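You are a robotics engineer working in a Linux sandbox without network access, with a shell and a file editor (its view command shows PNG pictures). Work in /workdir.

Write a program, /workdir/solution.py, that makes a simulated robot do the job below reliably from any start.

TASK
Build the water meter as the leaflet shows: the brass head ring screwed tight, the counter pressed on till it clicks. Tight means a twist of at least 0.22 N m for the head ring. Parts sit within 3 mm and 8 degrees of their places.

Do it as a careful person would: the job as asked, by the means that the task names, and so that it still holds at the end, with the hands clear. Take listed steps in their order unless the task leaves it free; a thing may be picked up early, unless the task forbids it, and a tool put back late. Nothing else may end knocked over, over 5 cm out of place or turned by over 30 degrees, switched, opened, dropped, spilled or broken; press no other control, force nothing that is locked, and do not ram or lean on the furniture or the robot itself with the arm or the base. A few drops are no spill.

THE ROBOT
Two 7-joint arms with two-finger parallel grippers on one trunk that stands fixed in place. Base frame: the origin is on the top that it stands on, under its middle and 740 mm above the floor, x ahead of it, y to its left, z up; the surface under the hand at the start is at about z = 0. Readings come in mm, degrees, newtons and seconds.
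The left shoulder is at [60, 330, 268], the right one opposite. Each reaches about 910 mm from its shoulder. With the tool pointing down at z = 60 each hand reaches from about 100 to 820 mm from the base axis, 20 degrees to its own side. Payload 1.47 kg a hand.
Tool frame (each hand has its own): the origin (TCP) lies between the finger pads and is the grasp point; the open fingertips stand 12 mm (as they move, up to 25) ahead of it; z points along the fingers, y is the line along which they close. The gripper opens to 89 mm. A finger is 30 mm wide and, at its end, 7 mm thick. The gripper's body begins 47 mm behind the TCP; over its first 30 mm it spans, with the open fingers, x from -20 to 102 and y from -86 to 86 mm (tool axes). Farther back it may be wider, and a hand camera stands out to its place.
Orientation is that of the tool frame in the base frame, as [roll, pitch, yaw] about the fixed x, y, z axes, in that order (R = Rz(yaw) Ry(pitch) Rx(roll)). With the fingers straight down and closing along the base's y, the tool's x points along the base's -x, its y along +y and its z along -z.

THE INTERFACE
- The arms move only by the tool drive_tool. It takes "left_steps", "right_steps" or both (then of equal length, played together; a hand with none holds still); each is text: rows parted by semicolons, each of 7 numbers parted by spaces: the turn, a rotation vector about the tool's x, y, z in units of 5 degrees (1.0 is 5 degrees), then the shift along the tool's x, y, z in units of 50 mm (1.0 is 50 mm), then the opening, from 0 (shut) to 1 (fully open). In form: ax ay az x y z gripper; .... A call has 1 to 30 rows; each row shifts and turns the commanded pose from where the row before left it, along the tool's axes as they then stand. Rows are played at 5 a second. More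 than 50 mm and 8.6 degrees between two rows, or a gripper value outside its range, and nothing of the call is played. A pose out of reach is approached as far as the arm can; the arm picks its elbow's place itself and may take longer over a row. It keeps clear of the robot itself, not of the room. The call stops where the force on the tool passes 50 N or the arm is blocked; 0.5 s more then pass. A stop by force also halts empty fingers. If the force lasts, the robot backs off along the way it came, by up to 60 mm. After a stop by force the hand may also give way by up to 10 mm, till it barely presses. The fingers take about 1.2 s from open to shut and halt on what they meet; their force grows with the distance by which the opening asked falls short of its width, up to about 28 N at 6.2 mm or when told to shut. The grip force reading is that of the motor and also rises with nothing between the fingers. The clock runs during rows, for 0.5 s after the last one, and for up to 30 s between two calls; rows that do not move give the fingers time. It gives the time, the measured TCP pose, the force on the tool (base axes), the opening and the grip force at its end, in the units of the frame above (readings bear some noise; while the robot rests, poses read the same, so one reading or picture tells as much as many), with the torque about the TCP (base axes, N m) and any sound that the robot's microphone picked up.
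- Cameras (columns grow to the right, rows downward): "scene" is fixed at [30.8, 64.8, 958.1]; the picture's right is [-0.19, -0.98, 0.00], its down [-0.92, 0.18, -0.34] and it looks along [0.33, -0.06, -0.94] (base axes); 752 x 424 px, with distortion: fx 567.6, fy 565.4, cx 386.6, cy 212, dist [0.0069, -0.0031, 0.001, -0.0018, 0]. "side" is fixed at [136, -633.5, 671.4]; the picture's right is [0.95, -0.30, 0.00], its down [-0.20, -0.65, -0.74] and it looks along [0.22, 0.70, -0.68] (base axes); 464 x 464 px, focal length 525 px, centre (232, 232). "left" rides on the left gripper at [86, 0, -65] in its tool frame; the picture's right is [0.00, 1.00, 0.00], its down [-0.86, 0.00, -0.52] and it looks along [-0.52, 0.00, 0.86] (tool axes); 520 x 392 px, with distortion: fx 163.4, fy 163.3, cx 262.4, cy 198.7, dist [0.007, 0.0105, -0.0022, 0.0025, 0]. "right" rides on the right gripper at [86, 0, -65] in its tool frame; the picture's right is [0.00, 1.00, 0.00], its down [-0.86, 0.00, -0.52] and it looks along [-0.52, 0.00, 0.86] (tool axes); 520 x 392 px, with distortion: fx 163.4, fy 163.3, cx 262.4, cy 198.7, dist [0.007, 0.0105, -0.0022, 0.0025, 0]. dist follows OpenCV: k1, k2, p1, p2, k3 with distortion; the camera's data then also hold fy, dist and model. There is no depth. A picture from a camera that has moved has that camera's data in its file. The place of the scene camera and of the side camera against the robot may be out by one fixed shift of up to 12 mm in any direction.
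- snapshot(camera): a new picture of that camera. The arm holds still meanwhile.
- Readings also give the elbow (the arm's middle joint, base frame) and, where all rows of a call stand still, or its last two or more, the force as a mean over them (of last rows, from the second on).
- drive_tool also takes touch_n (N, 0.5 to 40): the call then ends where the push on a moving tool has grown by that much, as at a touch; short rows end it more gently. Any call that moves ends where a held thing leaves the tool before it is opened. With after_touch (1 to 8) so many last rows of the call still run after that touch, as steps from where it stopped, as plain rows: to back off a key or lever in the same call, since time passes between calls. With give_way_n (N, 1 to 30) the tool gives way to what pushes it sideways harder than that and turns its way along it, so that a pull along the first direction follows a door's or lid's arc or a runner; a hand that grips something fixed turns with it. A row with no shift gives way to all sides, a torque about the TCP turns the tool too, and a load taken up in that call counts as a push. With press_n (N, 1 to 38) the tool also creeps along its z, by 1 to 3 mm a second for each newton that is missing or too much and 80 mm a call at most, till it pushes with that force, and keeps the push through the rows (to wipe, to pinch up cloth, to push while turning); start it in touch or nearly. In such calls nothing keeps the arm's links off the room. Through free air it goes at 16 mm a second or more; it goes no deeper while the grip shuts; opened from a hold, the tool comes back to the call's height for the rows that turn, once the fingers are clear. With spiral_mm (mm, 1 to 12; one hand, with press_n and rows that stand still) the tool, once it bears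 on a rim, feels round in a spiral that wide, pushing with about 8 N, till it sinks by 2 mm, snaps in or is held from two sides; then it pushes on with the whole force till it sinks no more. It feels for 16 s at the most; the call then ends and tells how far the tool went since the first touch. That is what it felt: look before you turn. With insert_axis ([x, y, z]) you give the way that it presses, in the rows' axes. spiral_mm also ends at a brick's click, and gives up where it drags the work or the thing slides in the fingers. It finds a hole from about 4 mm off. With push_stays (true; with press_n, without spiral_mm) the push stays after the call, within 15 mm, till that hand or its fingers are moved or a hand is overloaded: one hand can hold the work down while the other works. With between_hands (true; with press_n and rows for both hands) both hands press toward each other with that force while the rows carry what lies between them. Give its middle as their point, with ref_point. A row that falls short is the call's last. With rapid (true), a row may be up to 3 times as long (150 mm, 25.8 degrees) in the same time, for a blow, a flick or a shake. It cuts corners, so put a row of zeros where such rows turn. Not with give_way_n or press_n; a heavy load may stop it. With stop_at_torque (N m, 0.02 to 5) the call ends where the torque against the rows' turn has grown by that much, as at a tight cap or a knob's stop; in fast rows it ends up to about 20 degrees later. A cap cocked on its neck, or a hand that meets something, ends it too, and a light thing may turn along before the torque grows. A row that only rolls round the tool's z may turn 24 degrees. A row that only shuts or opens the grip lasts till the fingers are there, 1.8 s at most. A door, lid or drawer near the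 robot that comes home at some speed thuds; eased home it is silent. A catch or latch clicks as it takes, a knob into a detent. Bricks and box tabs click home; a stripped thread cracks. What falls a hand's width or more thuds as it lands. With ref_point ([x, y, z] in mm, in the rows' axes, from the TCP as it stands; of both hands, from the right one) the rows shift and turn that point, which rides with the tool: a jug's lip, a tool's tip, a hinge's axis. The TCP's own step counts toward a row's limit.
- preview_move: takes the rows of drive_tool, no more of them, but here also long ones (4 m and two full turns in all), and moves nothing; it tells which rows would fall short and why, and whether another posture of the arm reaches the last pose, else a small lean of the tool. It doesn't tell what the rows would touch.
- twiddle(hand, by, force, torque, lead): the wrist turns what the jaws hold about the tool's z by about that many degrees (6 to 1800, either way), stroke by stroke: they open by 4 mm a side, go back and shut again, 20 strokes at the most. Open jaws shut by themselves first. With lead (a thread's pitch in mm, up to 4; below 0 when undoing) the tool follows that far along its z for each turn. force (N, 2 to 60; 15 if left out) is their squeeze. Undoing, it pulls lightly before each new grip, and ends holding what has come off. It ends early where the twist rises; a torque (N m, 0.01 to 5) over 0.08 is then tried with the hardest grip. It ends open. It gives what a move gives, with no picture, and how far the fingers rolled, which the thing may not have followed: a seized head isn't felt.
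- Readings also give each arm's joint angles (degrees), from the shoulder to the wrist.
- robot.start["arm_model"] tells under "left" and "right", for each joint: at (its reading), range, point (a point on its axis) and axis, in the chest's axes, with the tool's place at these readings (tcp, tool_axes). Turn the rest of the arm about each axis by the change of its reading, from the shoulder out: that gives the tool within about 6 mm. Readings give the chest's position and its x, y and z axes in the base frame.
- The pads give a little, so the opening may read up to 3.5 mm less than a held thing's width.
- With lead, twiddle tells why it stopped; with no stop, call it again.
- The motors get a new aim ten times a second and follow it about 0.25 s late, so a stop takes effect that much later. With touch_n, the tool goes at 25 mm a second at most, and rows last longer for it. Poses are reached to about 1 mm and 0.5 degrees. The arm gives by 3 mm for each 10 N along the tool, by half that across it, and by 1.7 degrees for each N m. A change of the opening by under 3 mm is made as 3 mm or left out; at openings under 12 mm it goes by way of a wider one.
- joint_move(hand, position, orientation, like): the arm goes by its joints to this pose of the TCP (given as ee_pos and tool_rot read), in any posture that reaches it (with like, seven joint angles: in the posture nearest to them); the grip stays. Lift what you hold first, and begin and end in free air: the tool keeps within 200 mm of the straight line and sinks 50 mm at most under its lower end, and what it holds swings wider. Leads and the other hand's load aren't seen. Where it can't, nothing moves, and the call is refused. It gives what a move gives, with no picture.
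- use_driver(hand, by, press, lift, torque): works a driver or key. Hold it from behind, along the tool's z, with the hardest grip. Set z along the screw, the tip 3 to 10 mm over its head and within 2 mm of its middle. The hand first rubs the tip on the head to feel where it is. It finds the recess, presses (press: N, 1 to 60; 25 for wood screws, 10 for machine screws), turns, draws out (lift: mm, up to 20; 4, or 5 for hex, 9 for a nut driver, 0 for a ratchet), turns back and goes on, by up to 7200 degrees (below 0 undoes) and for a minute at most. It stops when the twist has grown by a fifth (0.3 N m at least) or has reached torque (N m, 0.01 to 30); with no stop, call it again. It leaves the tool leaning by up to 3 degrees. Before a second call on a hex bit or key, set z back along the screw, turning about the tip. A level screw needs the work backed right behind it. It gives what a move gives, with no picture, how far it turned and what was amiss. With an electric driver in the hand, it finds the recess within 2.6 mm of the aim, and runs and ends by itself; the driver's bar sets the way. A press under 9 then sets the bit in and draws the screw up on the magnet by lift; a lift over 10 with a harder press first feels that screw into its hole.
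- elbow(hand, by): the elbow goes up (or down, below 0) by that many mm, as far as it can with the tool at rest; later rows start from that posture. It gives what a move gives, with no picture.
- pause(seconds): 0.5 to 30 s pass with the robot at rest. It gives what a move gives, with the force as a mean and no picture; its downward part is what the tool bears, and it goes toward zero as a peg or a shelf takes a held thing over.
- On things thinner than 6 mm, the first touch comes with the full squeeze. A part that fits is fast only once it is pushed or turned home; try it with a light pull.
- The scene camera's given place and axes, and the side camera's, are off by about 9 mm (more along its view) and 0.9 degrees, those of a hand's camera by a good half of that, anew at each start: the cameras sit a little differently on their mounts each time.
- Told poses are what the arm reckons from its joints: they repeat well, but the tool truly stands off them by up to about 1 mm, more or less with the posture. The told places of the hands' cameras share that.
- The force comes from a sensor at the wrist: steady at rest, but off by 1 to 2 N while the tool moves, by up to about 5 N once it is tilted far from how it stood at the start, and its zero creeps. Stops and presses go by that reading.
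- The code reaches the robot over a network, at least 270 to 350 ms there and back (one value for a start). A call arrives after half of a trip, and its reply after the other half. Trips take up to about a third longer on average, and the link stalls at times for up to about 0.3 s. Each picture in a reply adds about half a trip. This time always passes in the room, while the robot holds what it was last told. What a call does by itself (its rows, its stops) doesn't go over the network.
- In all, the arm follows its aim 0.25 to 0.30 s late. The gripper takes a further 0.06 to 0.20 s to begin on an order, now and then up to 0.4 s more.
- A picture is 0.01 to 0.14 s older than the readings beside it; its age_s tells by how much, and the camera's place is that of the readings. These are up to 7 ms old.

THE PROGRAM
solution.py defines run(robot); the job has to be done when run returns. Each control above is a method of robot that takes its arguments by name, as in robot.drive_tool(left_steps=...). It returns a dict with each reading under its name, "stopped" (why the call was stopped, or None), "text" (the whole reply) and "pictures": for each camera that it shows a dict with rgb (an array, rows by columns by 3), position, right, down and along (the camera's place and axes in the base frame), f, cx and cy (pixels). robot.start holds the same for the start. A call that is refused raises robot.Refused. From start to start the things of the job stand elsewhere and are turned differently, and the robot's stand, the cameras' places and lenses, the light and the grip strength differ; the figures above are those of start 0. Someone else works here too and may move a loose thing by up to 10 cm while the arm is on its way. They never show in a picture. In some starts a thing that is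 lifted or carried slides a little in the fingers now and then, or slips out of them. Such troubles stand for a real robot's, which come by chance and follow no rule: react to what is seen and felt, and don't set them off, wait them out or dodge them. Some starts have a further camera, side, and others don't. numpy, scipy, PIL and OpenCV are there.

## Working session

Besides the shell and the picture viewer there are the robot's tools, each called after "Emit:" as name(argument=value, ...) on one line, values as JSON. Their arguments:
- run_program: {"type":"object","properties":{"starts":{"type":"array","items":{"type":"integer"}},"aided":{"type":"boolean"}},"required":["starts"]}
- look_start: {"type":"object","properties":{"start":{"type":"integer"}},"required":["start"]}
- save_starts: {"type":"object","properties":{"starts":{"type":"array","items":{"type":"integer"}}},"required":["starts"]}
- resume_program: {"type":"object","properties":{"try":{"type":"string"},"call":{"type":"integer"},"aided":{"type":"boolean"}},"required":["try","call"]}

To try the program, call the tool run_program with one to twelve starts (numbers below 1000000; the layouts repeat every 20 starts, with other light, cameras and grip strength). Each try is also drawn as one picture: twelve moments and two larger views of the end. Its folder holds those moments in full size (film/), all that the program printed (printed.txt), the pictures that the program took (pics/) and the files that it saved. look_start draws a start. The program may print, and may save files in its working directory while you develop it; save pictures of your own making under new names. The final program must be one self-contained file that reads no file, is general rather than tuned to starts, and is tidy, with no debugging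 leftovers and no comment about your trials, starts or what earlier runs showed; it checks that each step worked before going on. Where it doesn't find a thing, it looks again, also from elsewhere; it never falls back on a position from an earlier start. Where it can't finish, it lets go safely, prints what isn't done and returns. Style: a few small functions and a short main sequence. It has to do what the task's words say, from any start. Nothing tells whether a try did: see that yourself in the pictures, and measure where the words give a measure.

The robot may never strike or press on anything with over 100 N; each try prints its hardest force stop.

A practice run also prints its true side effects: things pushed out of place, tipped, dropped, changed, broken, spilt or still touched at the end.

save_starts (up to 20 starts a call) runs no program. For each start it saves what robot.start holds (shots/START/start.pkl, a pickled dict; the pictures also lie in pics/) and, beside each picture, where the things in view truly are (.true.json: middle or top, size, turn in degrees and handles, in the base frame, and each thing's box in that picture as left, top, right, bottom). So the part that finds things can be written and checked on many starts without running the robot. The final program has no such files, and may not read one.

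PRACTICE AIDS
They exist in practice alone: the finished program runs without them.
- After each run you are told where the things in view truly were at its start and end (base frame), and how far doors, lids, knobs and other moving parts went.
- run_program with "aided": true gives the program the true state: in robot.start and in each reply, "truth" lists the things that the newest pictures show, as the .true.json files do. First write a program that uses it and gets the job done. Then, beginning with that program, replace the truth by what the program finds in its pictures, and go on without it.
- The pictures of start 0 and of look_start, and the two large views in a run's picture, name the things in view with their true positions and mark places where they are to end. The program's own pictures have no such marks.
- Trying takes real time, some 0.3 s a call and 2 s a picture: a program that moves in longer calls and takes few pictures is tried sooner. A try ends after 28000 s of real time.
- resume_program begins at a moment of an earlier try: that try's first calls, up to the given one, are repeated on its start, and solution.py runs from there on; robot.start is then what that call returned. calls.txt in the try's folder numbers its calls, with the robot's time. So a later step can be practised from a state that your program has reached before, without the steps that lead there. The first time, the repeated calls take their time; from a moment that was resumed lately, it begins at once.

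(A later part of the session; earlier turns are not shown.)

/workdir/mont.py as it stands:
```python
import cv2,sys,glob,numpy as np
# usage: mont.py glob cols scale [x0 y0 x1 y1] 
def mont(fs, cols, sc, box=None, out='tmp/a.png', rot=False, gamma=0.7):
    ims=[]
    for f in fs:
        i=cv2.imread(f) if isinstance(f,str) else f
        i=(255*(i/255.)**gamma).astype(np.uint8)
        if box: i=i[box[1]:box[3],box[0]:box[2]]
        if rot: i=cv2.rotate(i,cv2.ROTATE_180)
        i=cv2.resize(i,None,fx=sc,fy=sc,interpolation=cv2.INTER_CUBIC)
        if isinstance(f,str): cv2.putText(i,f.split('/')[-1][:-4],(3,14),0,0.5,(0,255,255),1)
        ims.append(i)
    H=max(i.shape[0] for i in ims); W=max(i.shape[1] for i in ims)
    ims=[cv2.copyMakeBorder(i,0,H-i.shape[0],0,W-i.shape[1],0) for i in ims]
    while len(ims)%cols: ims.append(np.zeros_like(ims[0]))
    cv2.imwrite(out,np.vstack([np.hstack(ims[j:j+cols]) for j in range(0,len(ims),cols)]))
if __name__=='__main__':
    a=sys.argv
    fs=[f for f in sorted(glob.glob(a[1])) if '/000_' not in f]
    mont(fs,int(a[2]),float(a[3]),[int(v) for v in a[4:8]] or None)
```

```bash
cd /workdir; cut -c1-200 runs/007_start11/printed.txt | head -34; python3 -c "
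from mont import *
mont(sorted(glob.glob('runs/007_start11/pics/*right.png'))[-14:],5,1.9,[180,130,345,310])
"
```

```text
obs p [289.4 155.4 135.8] F [0. 0. 0.] T [0.   0.   0.01] w 34.1 q [121.6, -115.6, -62.9, 155.2, -77.0, 117.2, -175.3] stop None t 123.1
fw [ 310.2 -250.   179.8] [ 179.9    0.2 -179.8]
hold [ 310.5 -250.   179.8]
bk [ 320.4 -250.1  179.6]
fw [ 309.4 -250.   180. ] [ 179.9    0.2 -179.8]
hold [ 309.7 -250.1  180. ]
bk [ 320.4 -250.2  179.7]
fw [ 309.9 -249.9  180. ] [ 179.8    0.2 -179.8]
hold [ 310.2 -249.9  180. ]
bk [ 320.5 -250.3  180. ]
0.2 [ 320.3 -250.3  179.9]
0.2 [ 319.6 -250.4  180. ]
0.2 [ 319.6 -250.4  180. ]
0.2 [ 319.6 -250.4  180. ]
0.2 [ 319.6 -250.4  180. ]
0.2 [ 319.6 -250.4  180. ]
at p [ 239.1 -320.8   81.6] F [0.1 0.1 0. ] T [-0.01  0.01  0.03] w 66.8 q [55.0, -98.5, -68.2, 176.9, -68.7, 100.1, -127.7] stop None t 142.2
w50 p [ 239.1 -320.8   81.7] F [0.1 0.  0.1] T [0.   0.02 0.03] w 49.9 q [55.0, -98.6, -68.2, 177.0, -68.7, 100.1, -127.7] stop None t 143.9
0.1
   TRUE sealing ring [240.0, -321.0, 9.0] tilt 0 yaw -76.0 [5.0, 13.0] [47.0, 47.0, 8.0]
w46 p [ 239.1 -320.8   81.7] F [0.  0.1 0.2] T [-0.02  0.01  0.02] w 46.0 q [55.0, -98.6, -68.2, 177.0, -68.7, 100.1, -127.7] stop None t 145.6
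0.0
   TRUE sealing ring [240.0, -321.0, 9.0] tilt 0 yaw -76.0 [5.0, 13.0] [47.0, 47.0, 8.0]
w43 p [ 239.1 -320.8   81.7] F [0.  0.1 0.1] T [-0.01  0.01  0.03] w 42.9 q [55.0, -98.6, -68.2, 177.0, -68.7, 100.1, -127.7] stop None t 147.3
0.1
   TRUE sealing ring [240.0, -321.0, 9.0] tilt 0 yaw -76.0 [5.0, 13.0] [47.0, 47.0, 8.0]
w39 p [ 239.1 -320.8   81.6] F [0.  0.1 0.1] T [-0.01  0.01  0.03] w 38.7 q [55.0, -98.6, -68.2, 177.0, -68.7, 100.1, -127.7] stop None t 149.0
0.1
   TRUE sealing ring [240.0, -321.0, 9.0] tilt 0 yaw -76.0 [5.0, 13.0] [47.0, 47.0, 8.0]
   TRUE sealing ring [240.0, -321.0, 9.0] tilt 0 yaw -76.0 [5.0, 13.0] [47.0, 47.0, 8.0]
over p [289.5   9.3 139.9] F [-0.3 -0.2 -0.2] T [ 0.01 -0.01  0.03] w 38.7 q [145.4, -46.2, -81.0, 133.4, -50.7, 66.7, -86.2] stop None t 153.6
near p [289.6   8.8  89. ] F [0.  0.3 0.1] T [-0.03  0.02  0.02] w 38.7 q [150.3, -45.8, -90.8, 135.7, -55.9, 59.7, -84.0] stop None t 155.3
   TRUE sealing ring [240.0, -321.0, 9.0] tilt 0 yaw -76.0 [5.0, 13.0] [47.0, 47.0, 8.0]
down p [290.    9.1  68.1] F [-0.1  0.2  0.8] T [-0.03 -0.01  0.02] w 38.7 q [152.9, -46.1, -95.2, 136.1, -58.7, 57.0, -82.8] stop stopped in row 13 (right hand): the force on the tool changed by as m
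```

View /workdir/tmp/a.png

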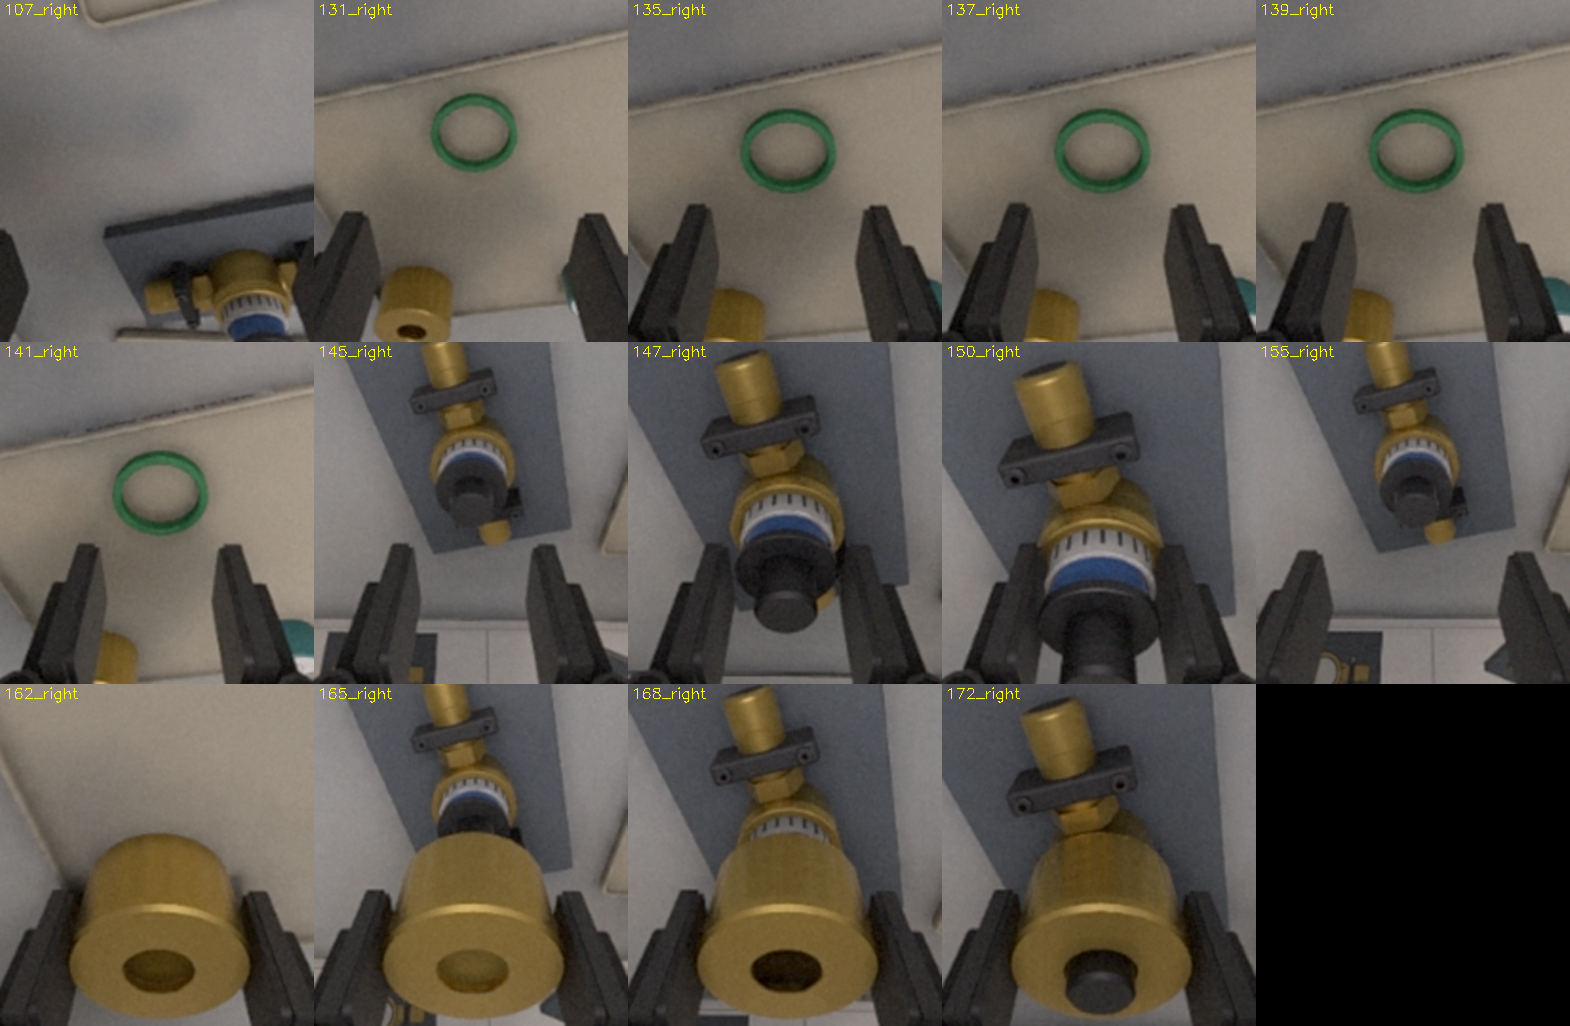

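```bash
cd /workdir; cat > kin.py <<'EOF'
import numpy as np, cv2, pickle
from scipy.spatial.transform import Rotation as Rot

class Chain:
    def __init__(s, model, chest):
        s.at = np.array(model['at']); s.lo, s.hi = np.array(model['range']).T
        s.pts = np.array(model['point']) + chest; s.axes = np.array(model['axis'])
        s.axes /= np.linalg.norm(s.axes, axis=1, keepdims=True)
        s.tcp = np.array(model['tcp']) + chest; s.tool = np.array(model['tool_axes']).T
    def fk(s, q):
        q = np.atleast_2d(q); n = len(q)
        R, t = np.tile(np.eye(3), (n, 1, 1)), np.zeros((n, 3))
        P, A = np.zeros((n, 7, 3)), np.zeros((n, 7, 3))
        for i in range(7):
            P[:, i], A[:, i] = R @ s.pts[i] + t, R @ s.axes[i]
            R = R @ Rot.from_rotvec(np.radians(q[:, i:i + 1] - s.at[i]) * s.axes[i]).as_matrix()
            t = P[:, i] - R @ s.pts[i]
        return P, A, R @ s.tcp + t, R @ s.tool

def project(c, X):
    d = np.asarray(X, float) - c['position']
    z = d @ c['along']; x = d @ c['right'] / z; y = d @ c['down'] / z
    k1, k2, p1, p2, k3 = c.get('dist', np.zeros(5)); r2 = x * x + y * y
    g = 1 + r2 * (k1 + r2 * (k2 + r2 * k3))
    return np.stack([c['f'] * (x * g + 2 * p1 * x * y + p2 * (r2 + 2 * x * x)) + c['cx'], c.get('fy', c['f']) * (y * g + p1 * (r2 + 2 * y * y) + 2 * p2 * x * y) + c['cy']], -1), z
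EOF
cat > t1.py <<'EOF'
from kin import *
np.set_printoptions(precision=2,suppress=True)
for st in (0,3,9):
    s=pickle.load(open(f'shots/{st}/start.pkl','rb'))
    for side in ('left','right'):
        C=Chain(s['arm_model'][side],np.array(s['chest position']))
        P,A,p,R=C.fk(np.zeros(7))
        print(side,P[0].tolist().__repr__()[:0],P[0].round(1).tolist(),A[0].round(2).tolist(),p[0],R[0].round(2).tolist())
EOF
python3 t1.py; python3 -c "
from mont import *
mont([f'shots/{i}/pics/000_side.png' for i in (0,1,2,3,5,8,9,10,12,14,15,17)],4,1.0)"
```

```text
left  [[60.2, 330.0, 267.8], [60.2, 330.0, 267.8], [60.2, 330.0, 560.8], [112.7, 329.9, 560.8], [35.3, 329.9, 903.4], [35.3, 329.9, 903.4], [-40.6, 329.9, 1000.4]] [[0.0, 0.0, -1.0], [0.0, 1.0, 0.0], [-0.0, 0.0, -1.0], [0.0, 1.0, 0.0], [-0.0, 0.0, -1.0], [0.0, 1.0, 0.0], [-0.0, 0.0, -1.0]] [ -40.57  329.87 1150.18] [[-1.0, -0.0, 0.0], [0.0, -1.0, -0.0], [0.0, -0.0, 1.0]]
right  [[60.2, -330.0, 267.8], [60.2, -330.0, 267.8], [60.2, -330.0, 560.8], [112.7, -330.0, 560.8], [35.1, -329.9, 903.3], [35.1, -329.9, 903.3], [-40.9, -330.0, 1000.3]] [[0.0, 0.0, 1.0], [0.0, 1.0, 0.0], [-0.0, -0.0, 1.0], [0.0, 1.0, -0.0], [-0.0, 0.0, 1.0], [0.0, 1.0, -0.0], [-0.0, -0.0, 1.0]] [ -40.91 -329.96 1150.09] [[-1.0, -0.0, -0.0], [0.0, -1.0, -0.0], [-0.0, -0.0, 1.0]]
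left  [[60.0, 330.0, 268.0], [60.0, 330.0, 268.0], [60.0, 330.0, 561.1], [112.5, 330.0, 561.1], [35.0, 330.0, 903.6], [35.0, 330.0, 903.6], [-41.0, 330.0, 1000.6]] [[0.0, 0.0, -1.0], [0.0, 1.0, 0.0], [0.0, 0.0, -1.0], [0.0, 1.0, -0.0], [-0.0, -0.0, -1.0], [0.0, 1.0, -0.0], [-0.0, -0.0, -1.0]] [ -40.98  330.04 1150.36] [[-1.0, -0.0, 0.0], [0.0, -1.0, 0.0], [0.0, 0.0, 1.0]]
right  [[60.0, -330.0, 268.0], [60.0, -330.0, 268.0], [60.0, -330.0, 561.0], [112.5, -330.0, 561.0], [35.0, -330.0, 903.5], [35.0, -330.0, 903.5], [-40.9, -330.0, 1000.6]] [[0.0, 0.0, 1.0], [-0.0, 1.0, 0.0], [0.0, 0.0, 1.0], [-0.0, 1.0, -0.0], [0.0, 0.0, 1.0], [-0.0, 1.0, -0.0], [0.0, 0.0, 1.0]] [ -40.94 -329.96 1150.37] [[-1.0, 0.0, 0.0], [-0.0, -1.0, 0.0], [0.0, 0.0, 1.0]]
left  [[59.9, 330.1, 267.8], [59.9, 330.1, 267.8], [59.8, 330.1, 560.9], [112.4, 330.1, 560.8], [34.8, 330.1, 903.3], [34.8, 330.1, 903.3], [-41.2, 330.1, 1000.2]] [[0.0, 0.0, -1.0], [0.0, 1.0, 0.0], [0.0, -0.0, -1.0], [0.0, 1.0, 0.0], [0.0, -0.0, -1.0], [0.0, 1.0, 0.0], [-0.0, 0.0, -1.0]] [ -41.24  330.07 1150.05] [[-1.0, -0.0, 0.0], [0.0, -1.0, -0.0], [0.0, -0.0, 1.0]]
right  [[59.9, -329.9, 267.8], [59.9, -329.9, 267.8], [59.9, -329.9, 560.9], [112.4, -329.9, 560.8], [34.9, -329.9, 903.2], [34.9, -329.9, 903.2], [-41.0, -329.9, 1000.2]] [[0.0, 0.0, 1.0], [0.0, 1.0, 0.0], [0.0, -0.0, 1.0], [0.0, 1.0, 0.0], [-0.0, 0.0, 1.0], [0.0, 1.0, -0.0], [-0.0, 0.0, 1.0]] [ -41.06 -329.84 1150.04] [[-1.0, -0.0, -0.0], [0.0, -1.0, 0.0], [-0.0, 0.0, 1.0]]
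```

View /workdir/tmp/a.png

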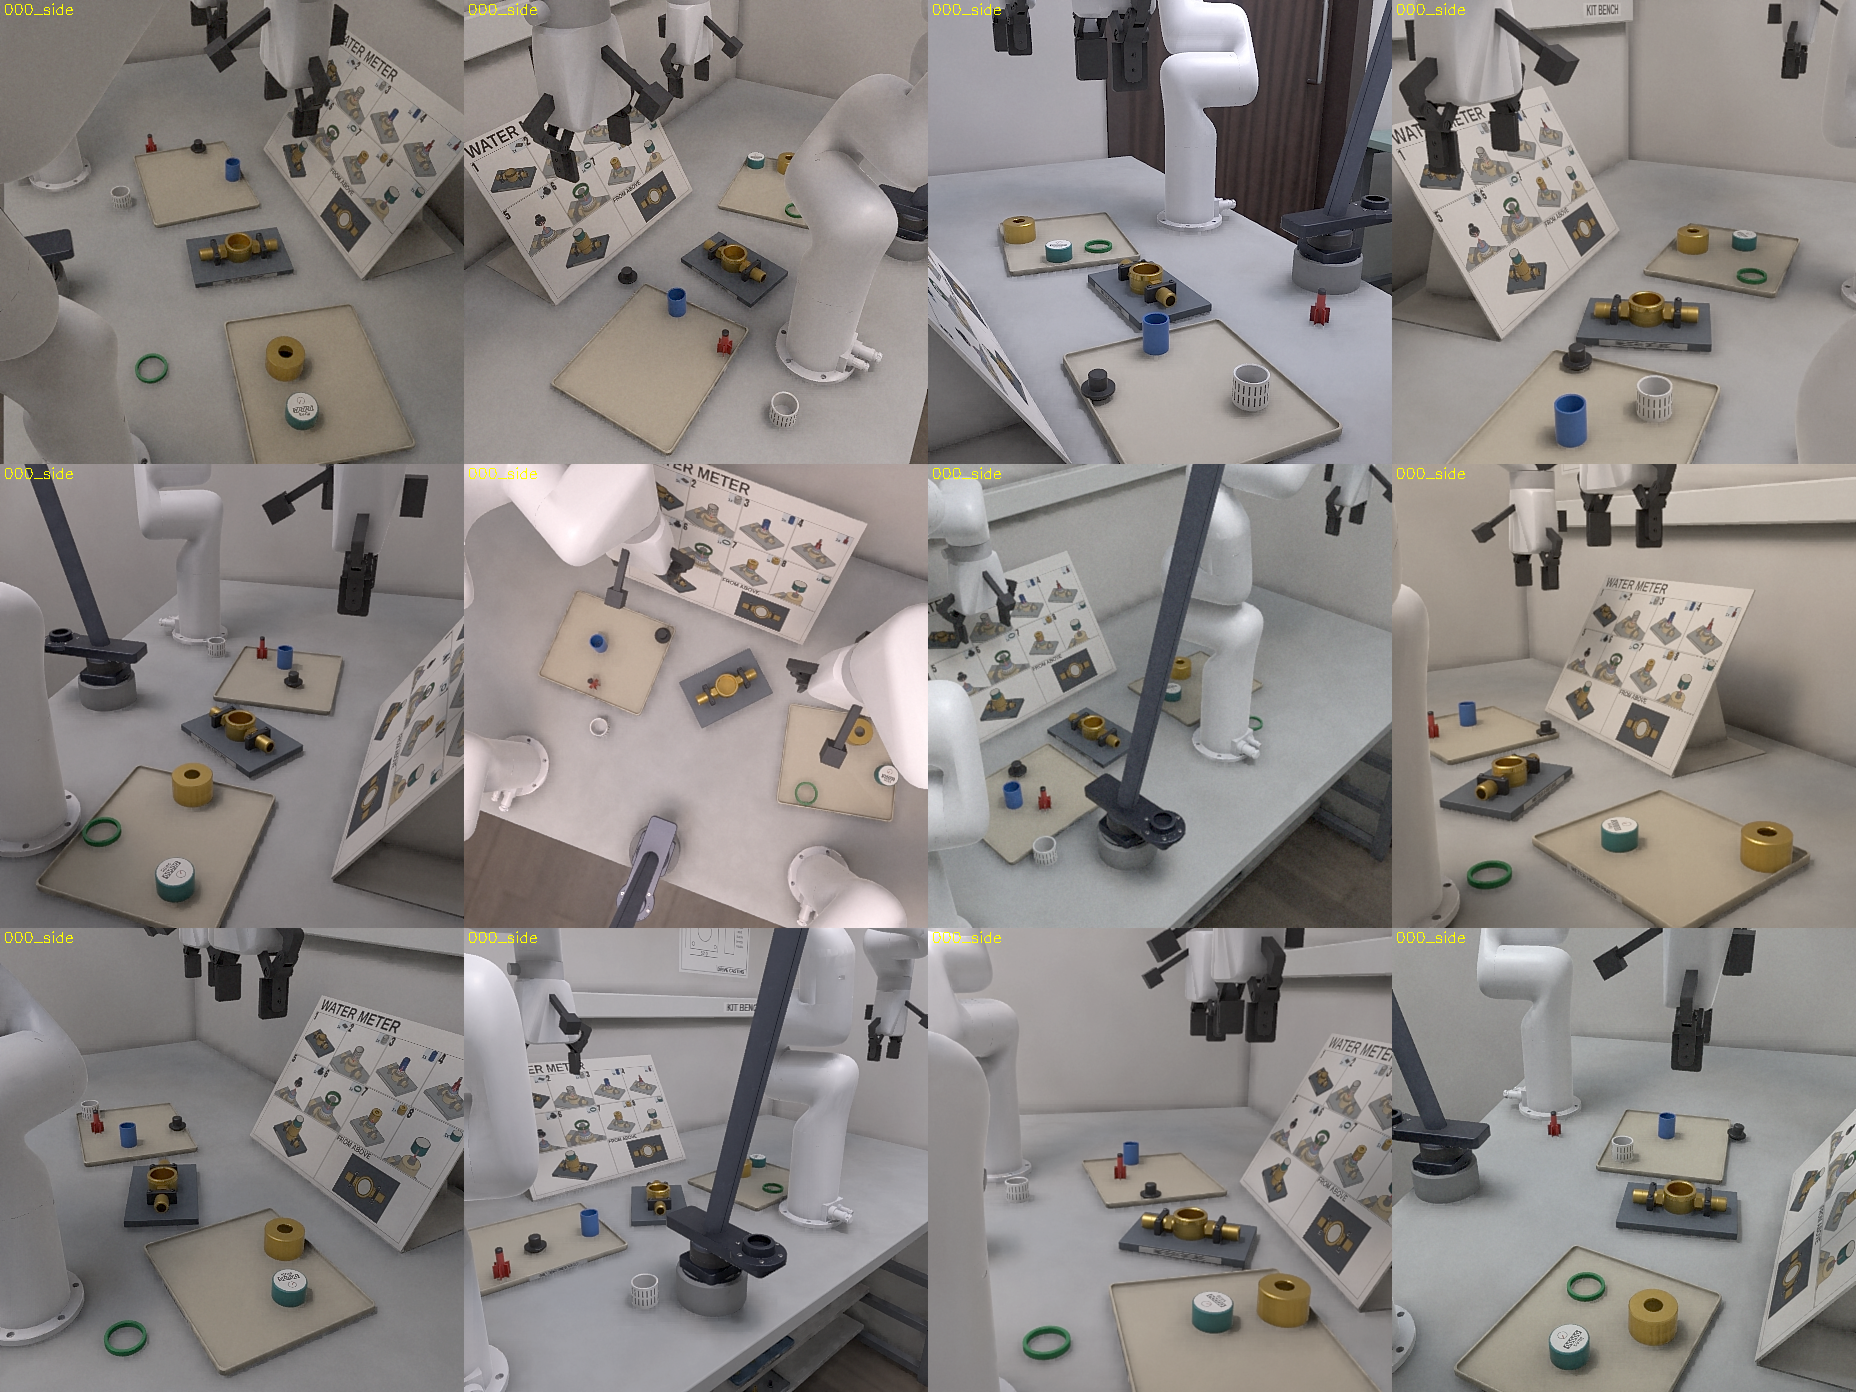

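```bash
cd /workdir; cat > t2.py <<'EOF'
from kin import *
from mont import mont
# joints passed, from, to, radius  (arm stretched up, origin at shoulder)
LINKS=[(0,(0,0,-240),(0,0,-120),48),(1,(0,-5,-70),(0,-15,0),52),(1,(0,-15,0),(0,30,0),50),
 (2,(0,72,0),(0,70,70),50),(2,(0,70,70),(0,0,160),48),(2,(0,0,160),(0,0,200),48),
 (3,(0,0,200),(52,15,293),48),(3,(52,15,293),(52,-30,293),46),
 (4,(52,-70,293),(25,-70,350),46),(4,(25,-70,350),(-25,0,440),42),(4,(-25,0,440),(-25,0,490),42),
 (5,(-25,0,490),(-25,55,570),38),(5,(-25,55,570),(-25,60,635),38),
 (6,(-25,0,635),(-101,0,635),42),(6,(-101,0,625),(-101,0,720),42),
 (7,(-101,0,735),(-101,0,760),42),(7,(-101,25,790),(-101,-25,790),38)]
def frames(C,q):
    R,t=np.eye(3),np.zeros(3); out=[(R,t)]
    for i in range(7):
        P=R@C.pts[i]+t
        R=R@Rot.from_rotvec(np.radians(q[i]-C.at[i])*C.axes[i]).as_matrix(); t=P-R@C.pts[i]; out.append((R,t))
    return out
ims=[]
for st,cam in ((10,'scene'),(15,'scene'),(17,'scene'),(9,'side'),(2,'side'),(1,'side'),(14,'side'),(9,'scene')):
    s=pickle.load(open(f'shots/{st}/start.pkl','rb')); c=s['pictures'][cam]
    im=cv2.resize(c['rgb'][...,::-1],None,fx=1.3,fy=1.3)
    def draw(X,r,col):
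        uv,z=project(c,X)
        if z>50 and np.abs(uv).max()<2000: cv2.circle(im,tuple((uv*1.3).astype(int)),int(1.3*c['f']*r/z),col,1)
    for side in ('left','right'):
        C=Chain(s['arm_model'][side],np.array(s['chest position']))
        F0=frames(C,np.zeros(7))
        for k,a,b,r in LINKS:
            for u in np.linspace(0,1,2):
                X=np.array(a)*(1-u)+np.array(b)*u+C.pts[0]
                R,t=F0[k]; draw(R.T@(X-t),r,[(0,0,255),(0,200,0),(255,0,0)][k%3])
        for X,r in (((86,0,-65),5),((0,0,0),3),((95,0,-75),22)): draw(C.tcp+C.tool@X,r,(0,255,255))
    for X,r in (((0,0,22),45),((65,0,95),28),((-65,0,95),32),((0,0,110),22),((-50,0,400),22),((-100,0,700),22)): draw(X,r,(255,0,255))
    ims.append(im)
mont([ims[i] for i in (0,1,2,7)],2,1,gamma=1); mont(ims[3:7],4,0.8,gamma=1,out='tmp/b.png')
EOF
python3 t2.py
```

```text
(no output)
```

View /workdir/tmp/a.png

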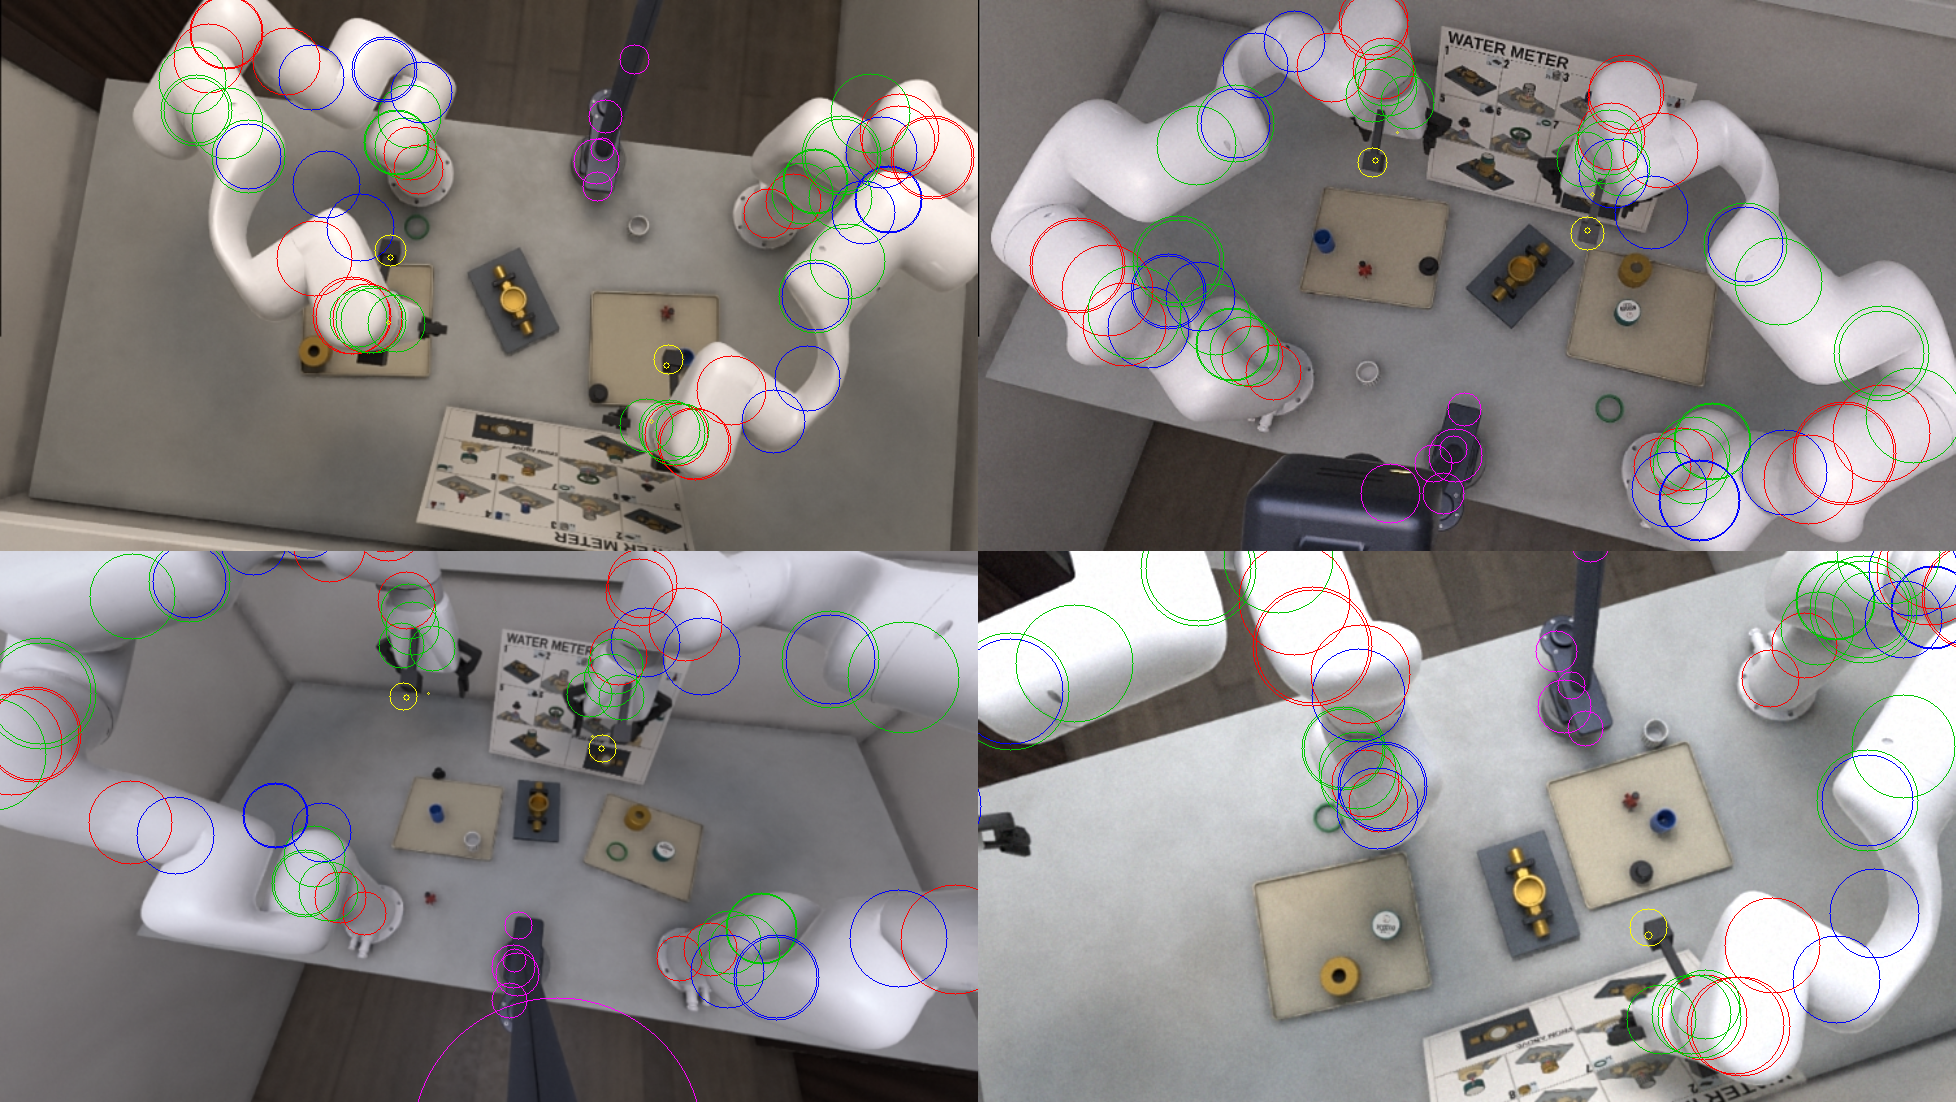

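View /workdir/tmp/b.png

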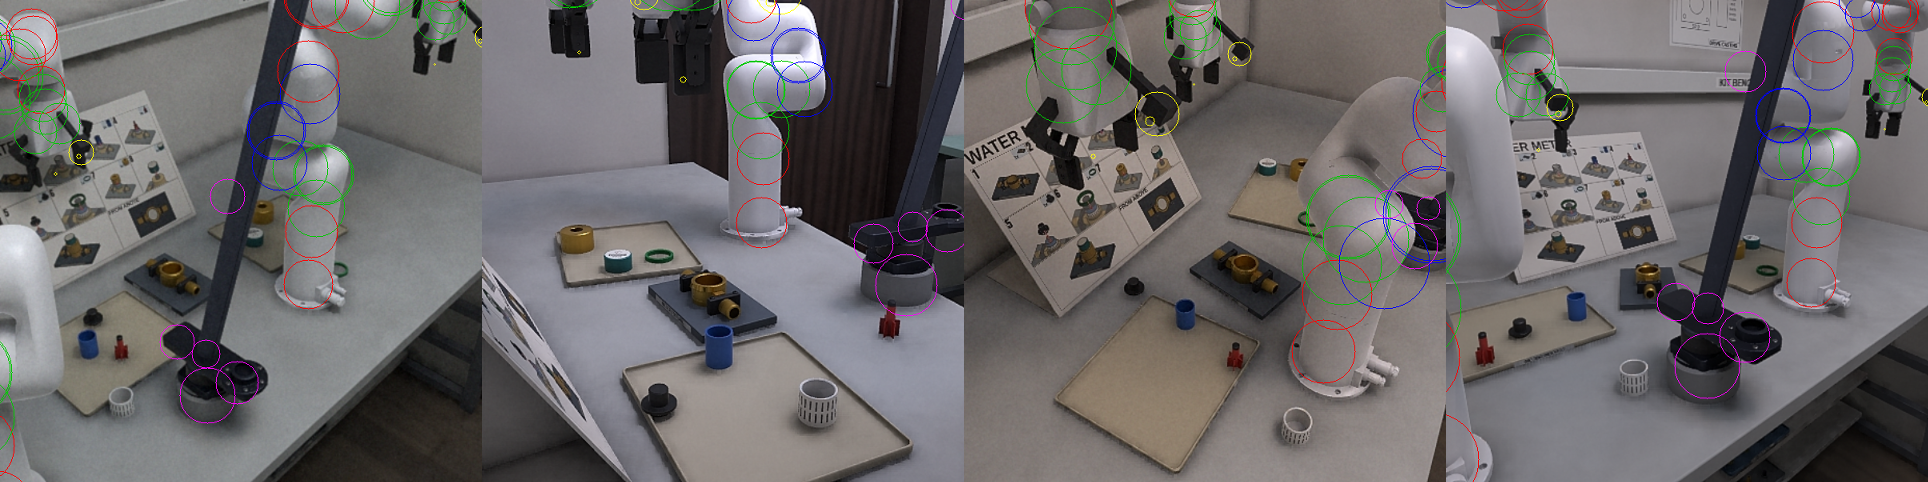

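```bash
cd /workdir; python3 - <<'EOF'
import re
s=open('t2.py').read()
a=s.index('LINKS='); b=s.index('def frames')
s=s[:a]+'''LINKS=[(0,(0,0,-240),(0,0,-120),48),(1,(0,-10,-90),(0,-15,0),46),
 (2,(0,20,0),(0,70,0),48),(2,(0,70,0),(0,70,90),48),(2,(0,70,90),(0,0,110),48),(2,(0,0,110),(0,0,200),48),
 (3,(0,0,200),(52,20,293),48),(4,(52,20,293),(52,-70,293),48),
 (4,(52,-70,293),(-25,-65,360),46),(4,(-25,-65,360),(-25,0,380),44),(4,(-25,0,380),(-25,0,490),42),
 (5,(-25,0,490),(-25,-65,570),34),(5,(-25,-65,570),(-25,-60,635),36),
 (6,(-25,-60,635),(-25,20,635),42),(6,(-25,20,635),(-101,0,625),42),(6,(-101,0,625),(-101,0,750),42),
 (7,(-101,22,790),(-101,-22,790),38)]
'''+s[b:]
s=s.replace("X=np.array(a)*(1-u)+np.array(b)*u+C.pts[0]","X=(np.array(a)*(1-u)+np.array(b)*u)*[1,1 if side=='right' else -1,1]+C.pts[0]")
s=s.replace("((-50,0,400),22),((-100,0,700),22)","((-95,0,400),22),((-190,0,700),22),((-130,0,770),70)")
open('t2.py','w').write(s)
EOF
python3 t2.py
```

```text
(no output)
```

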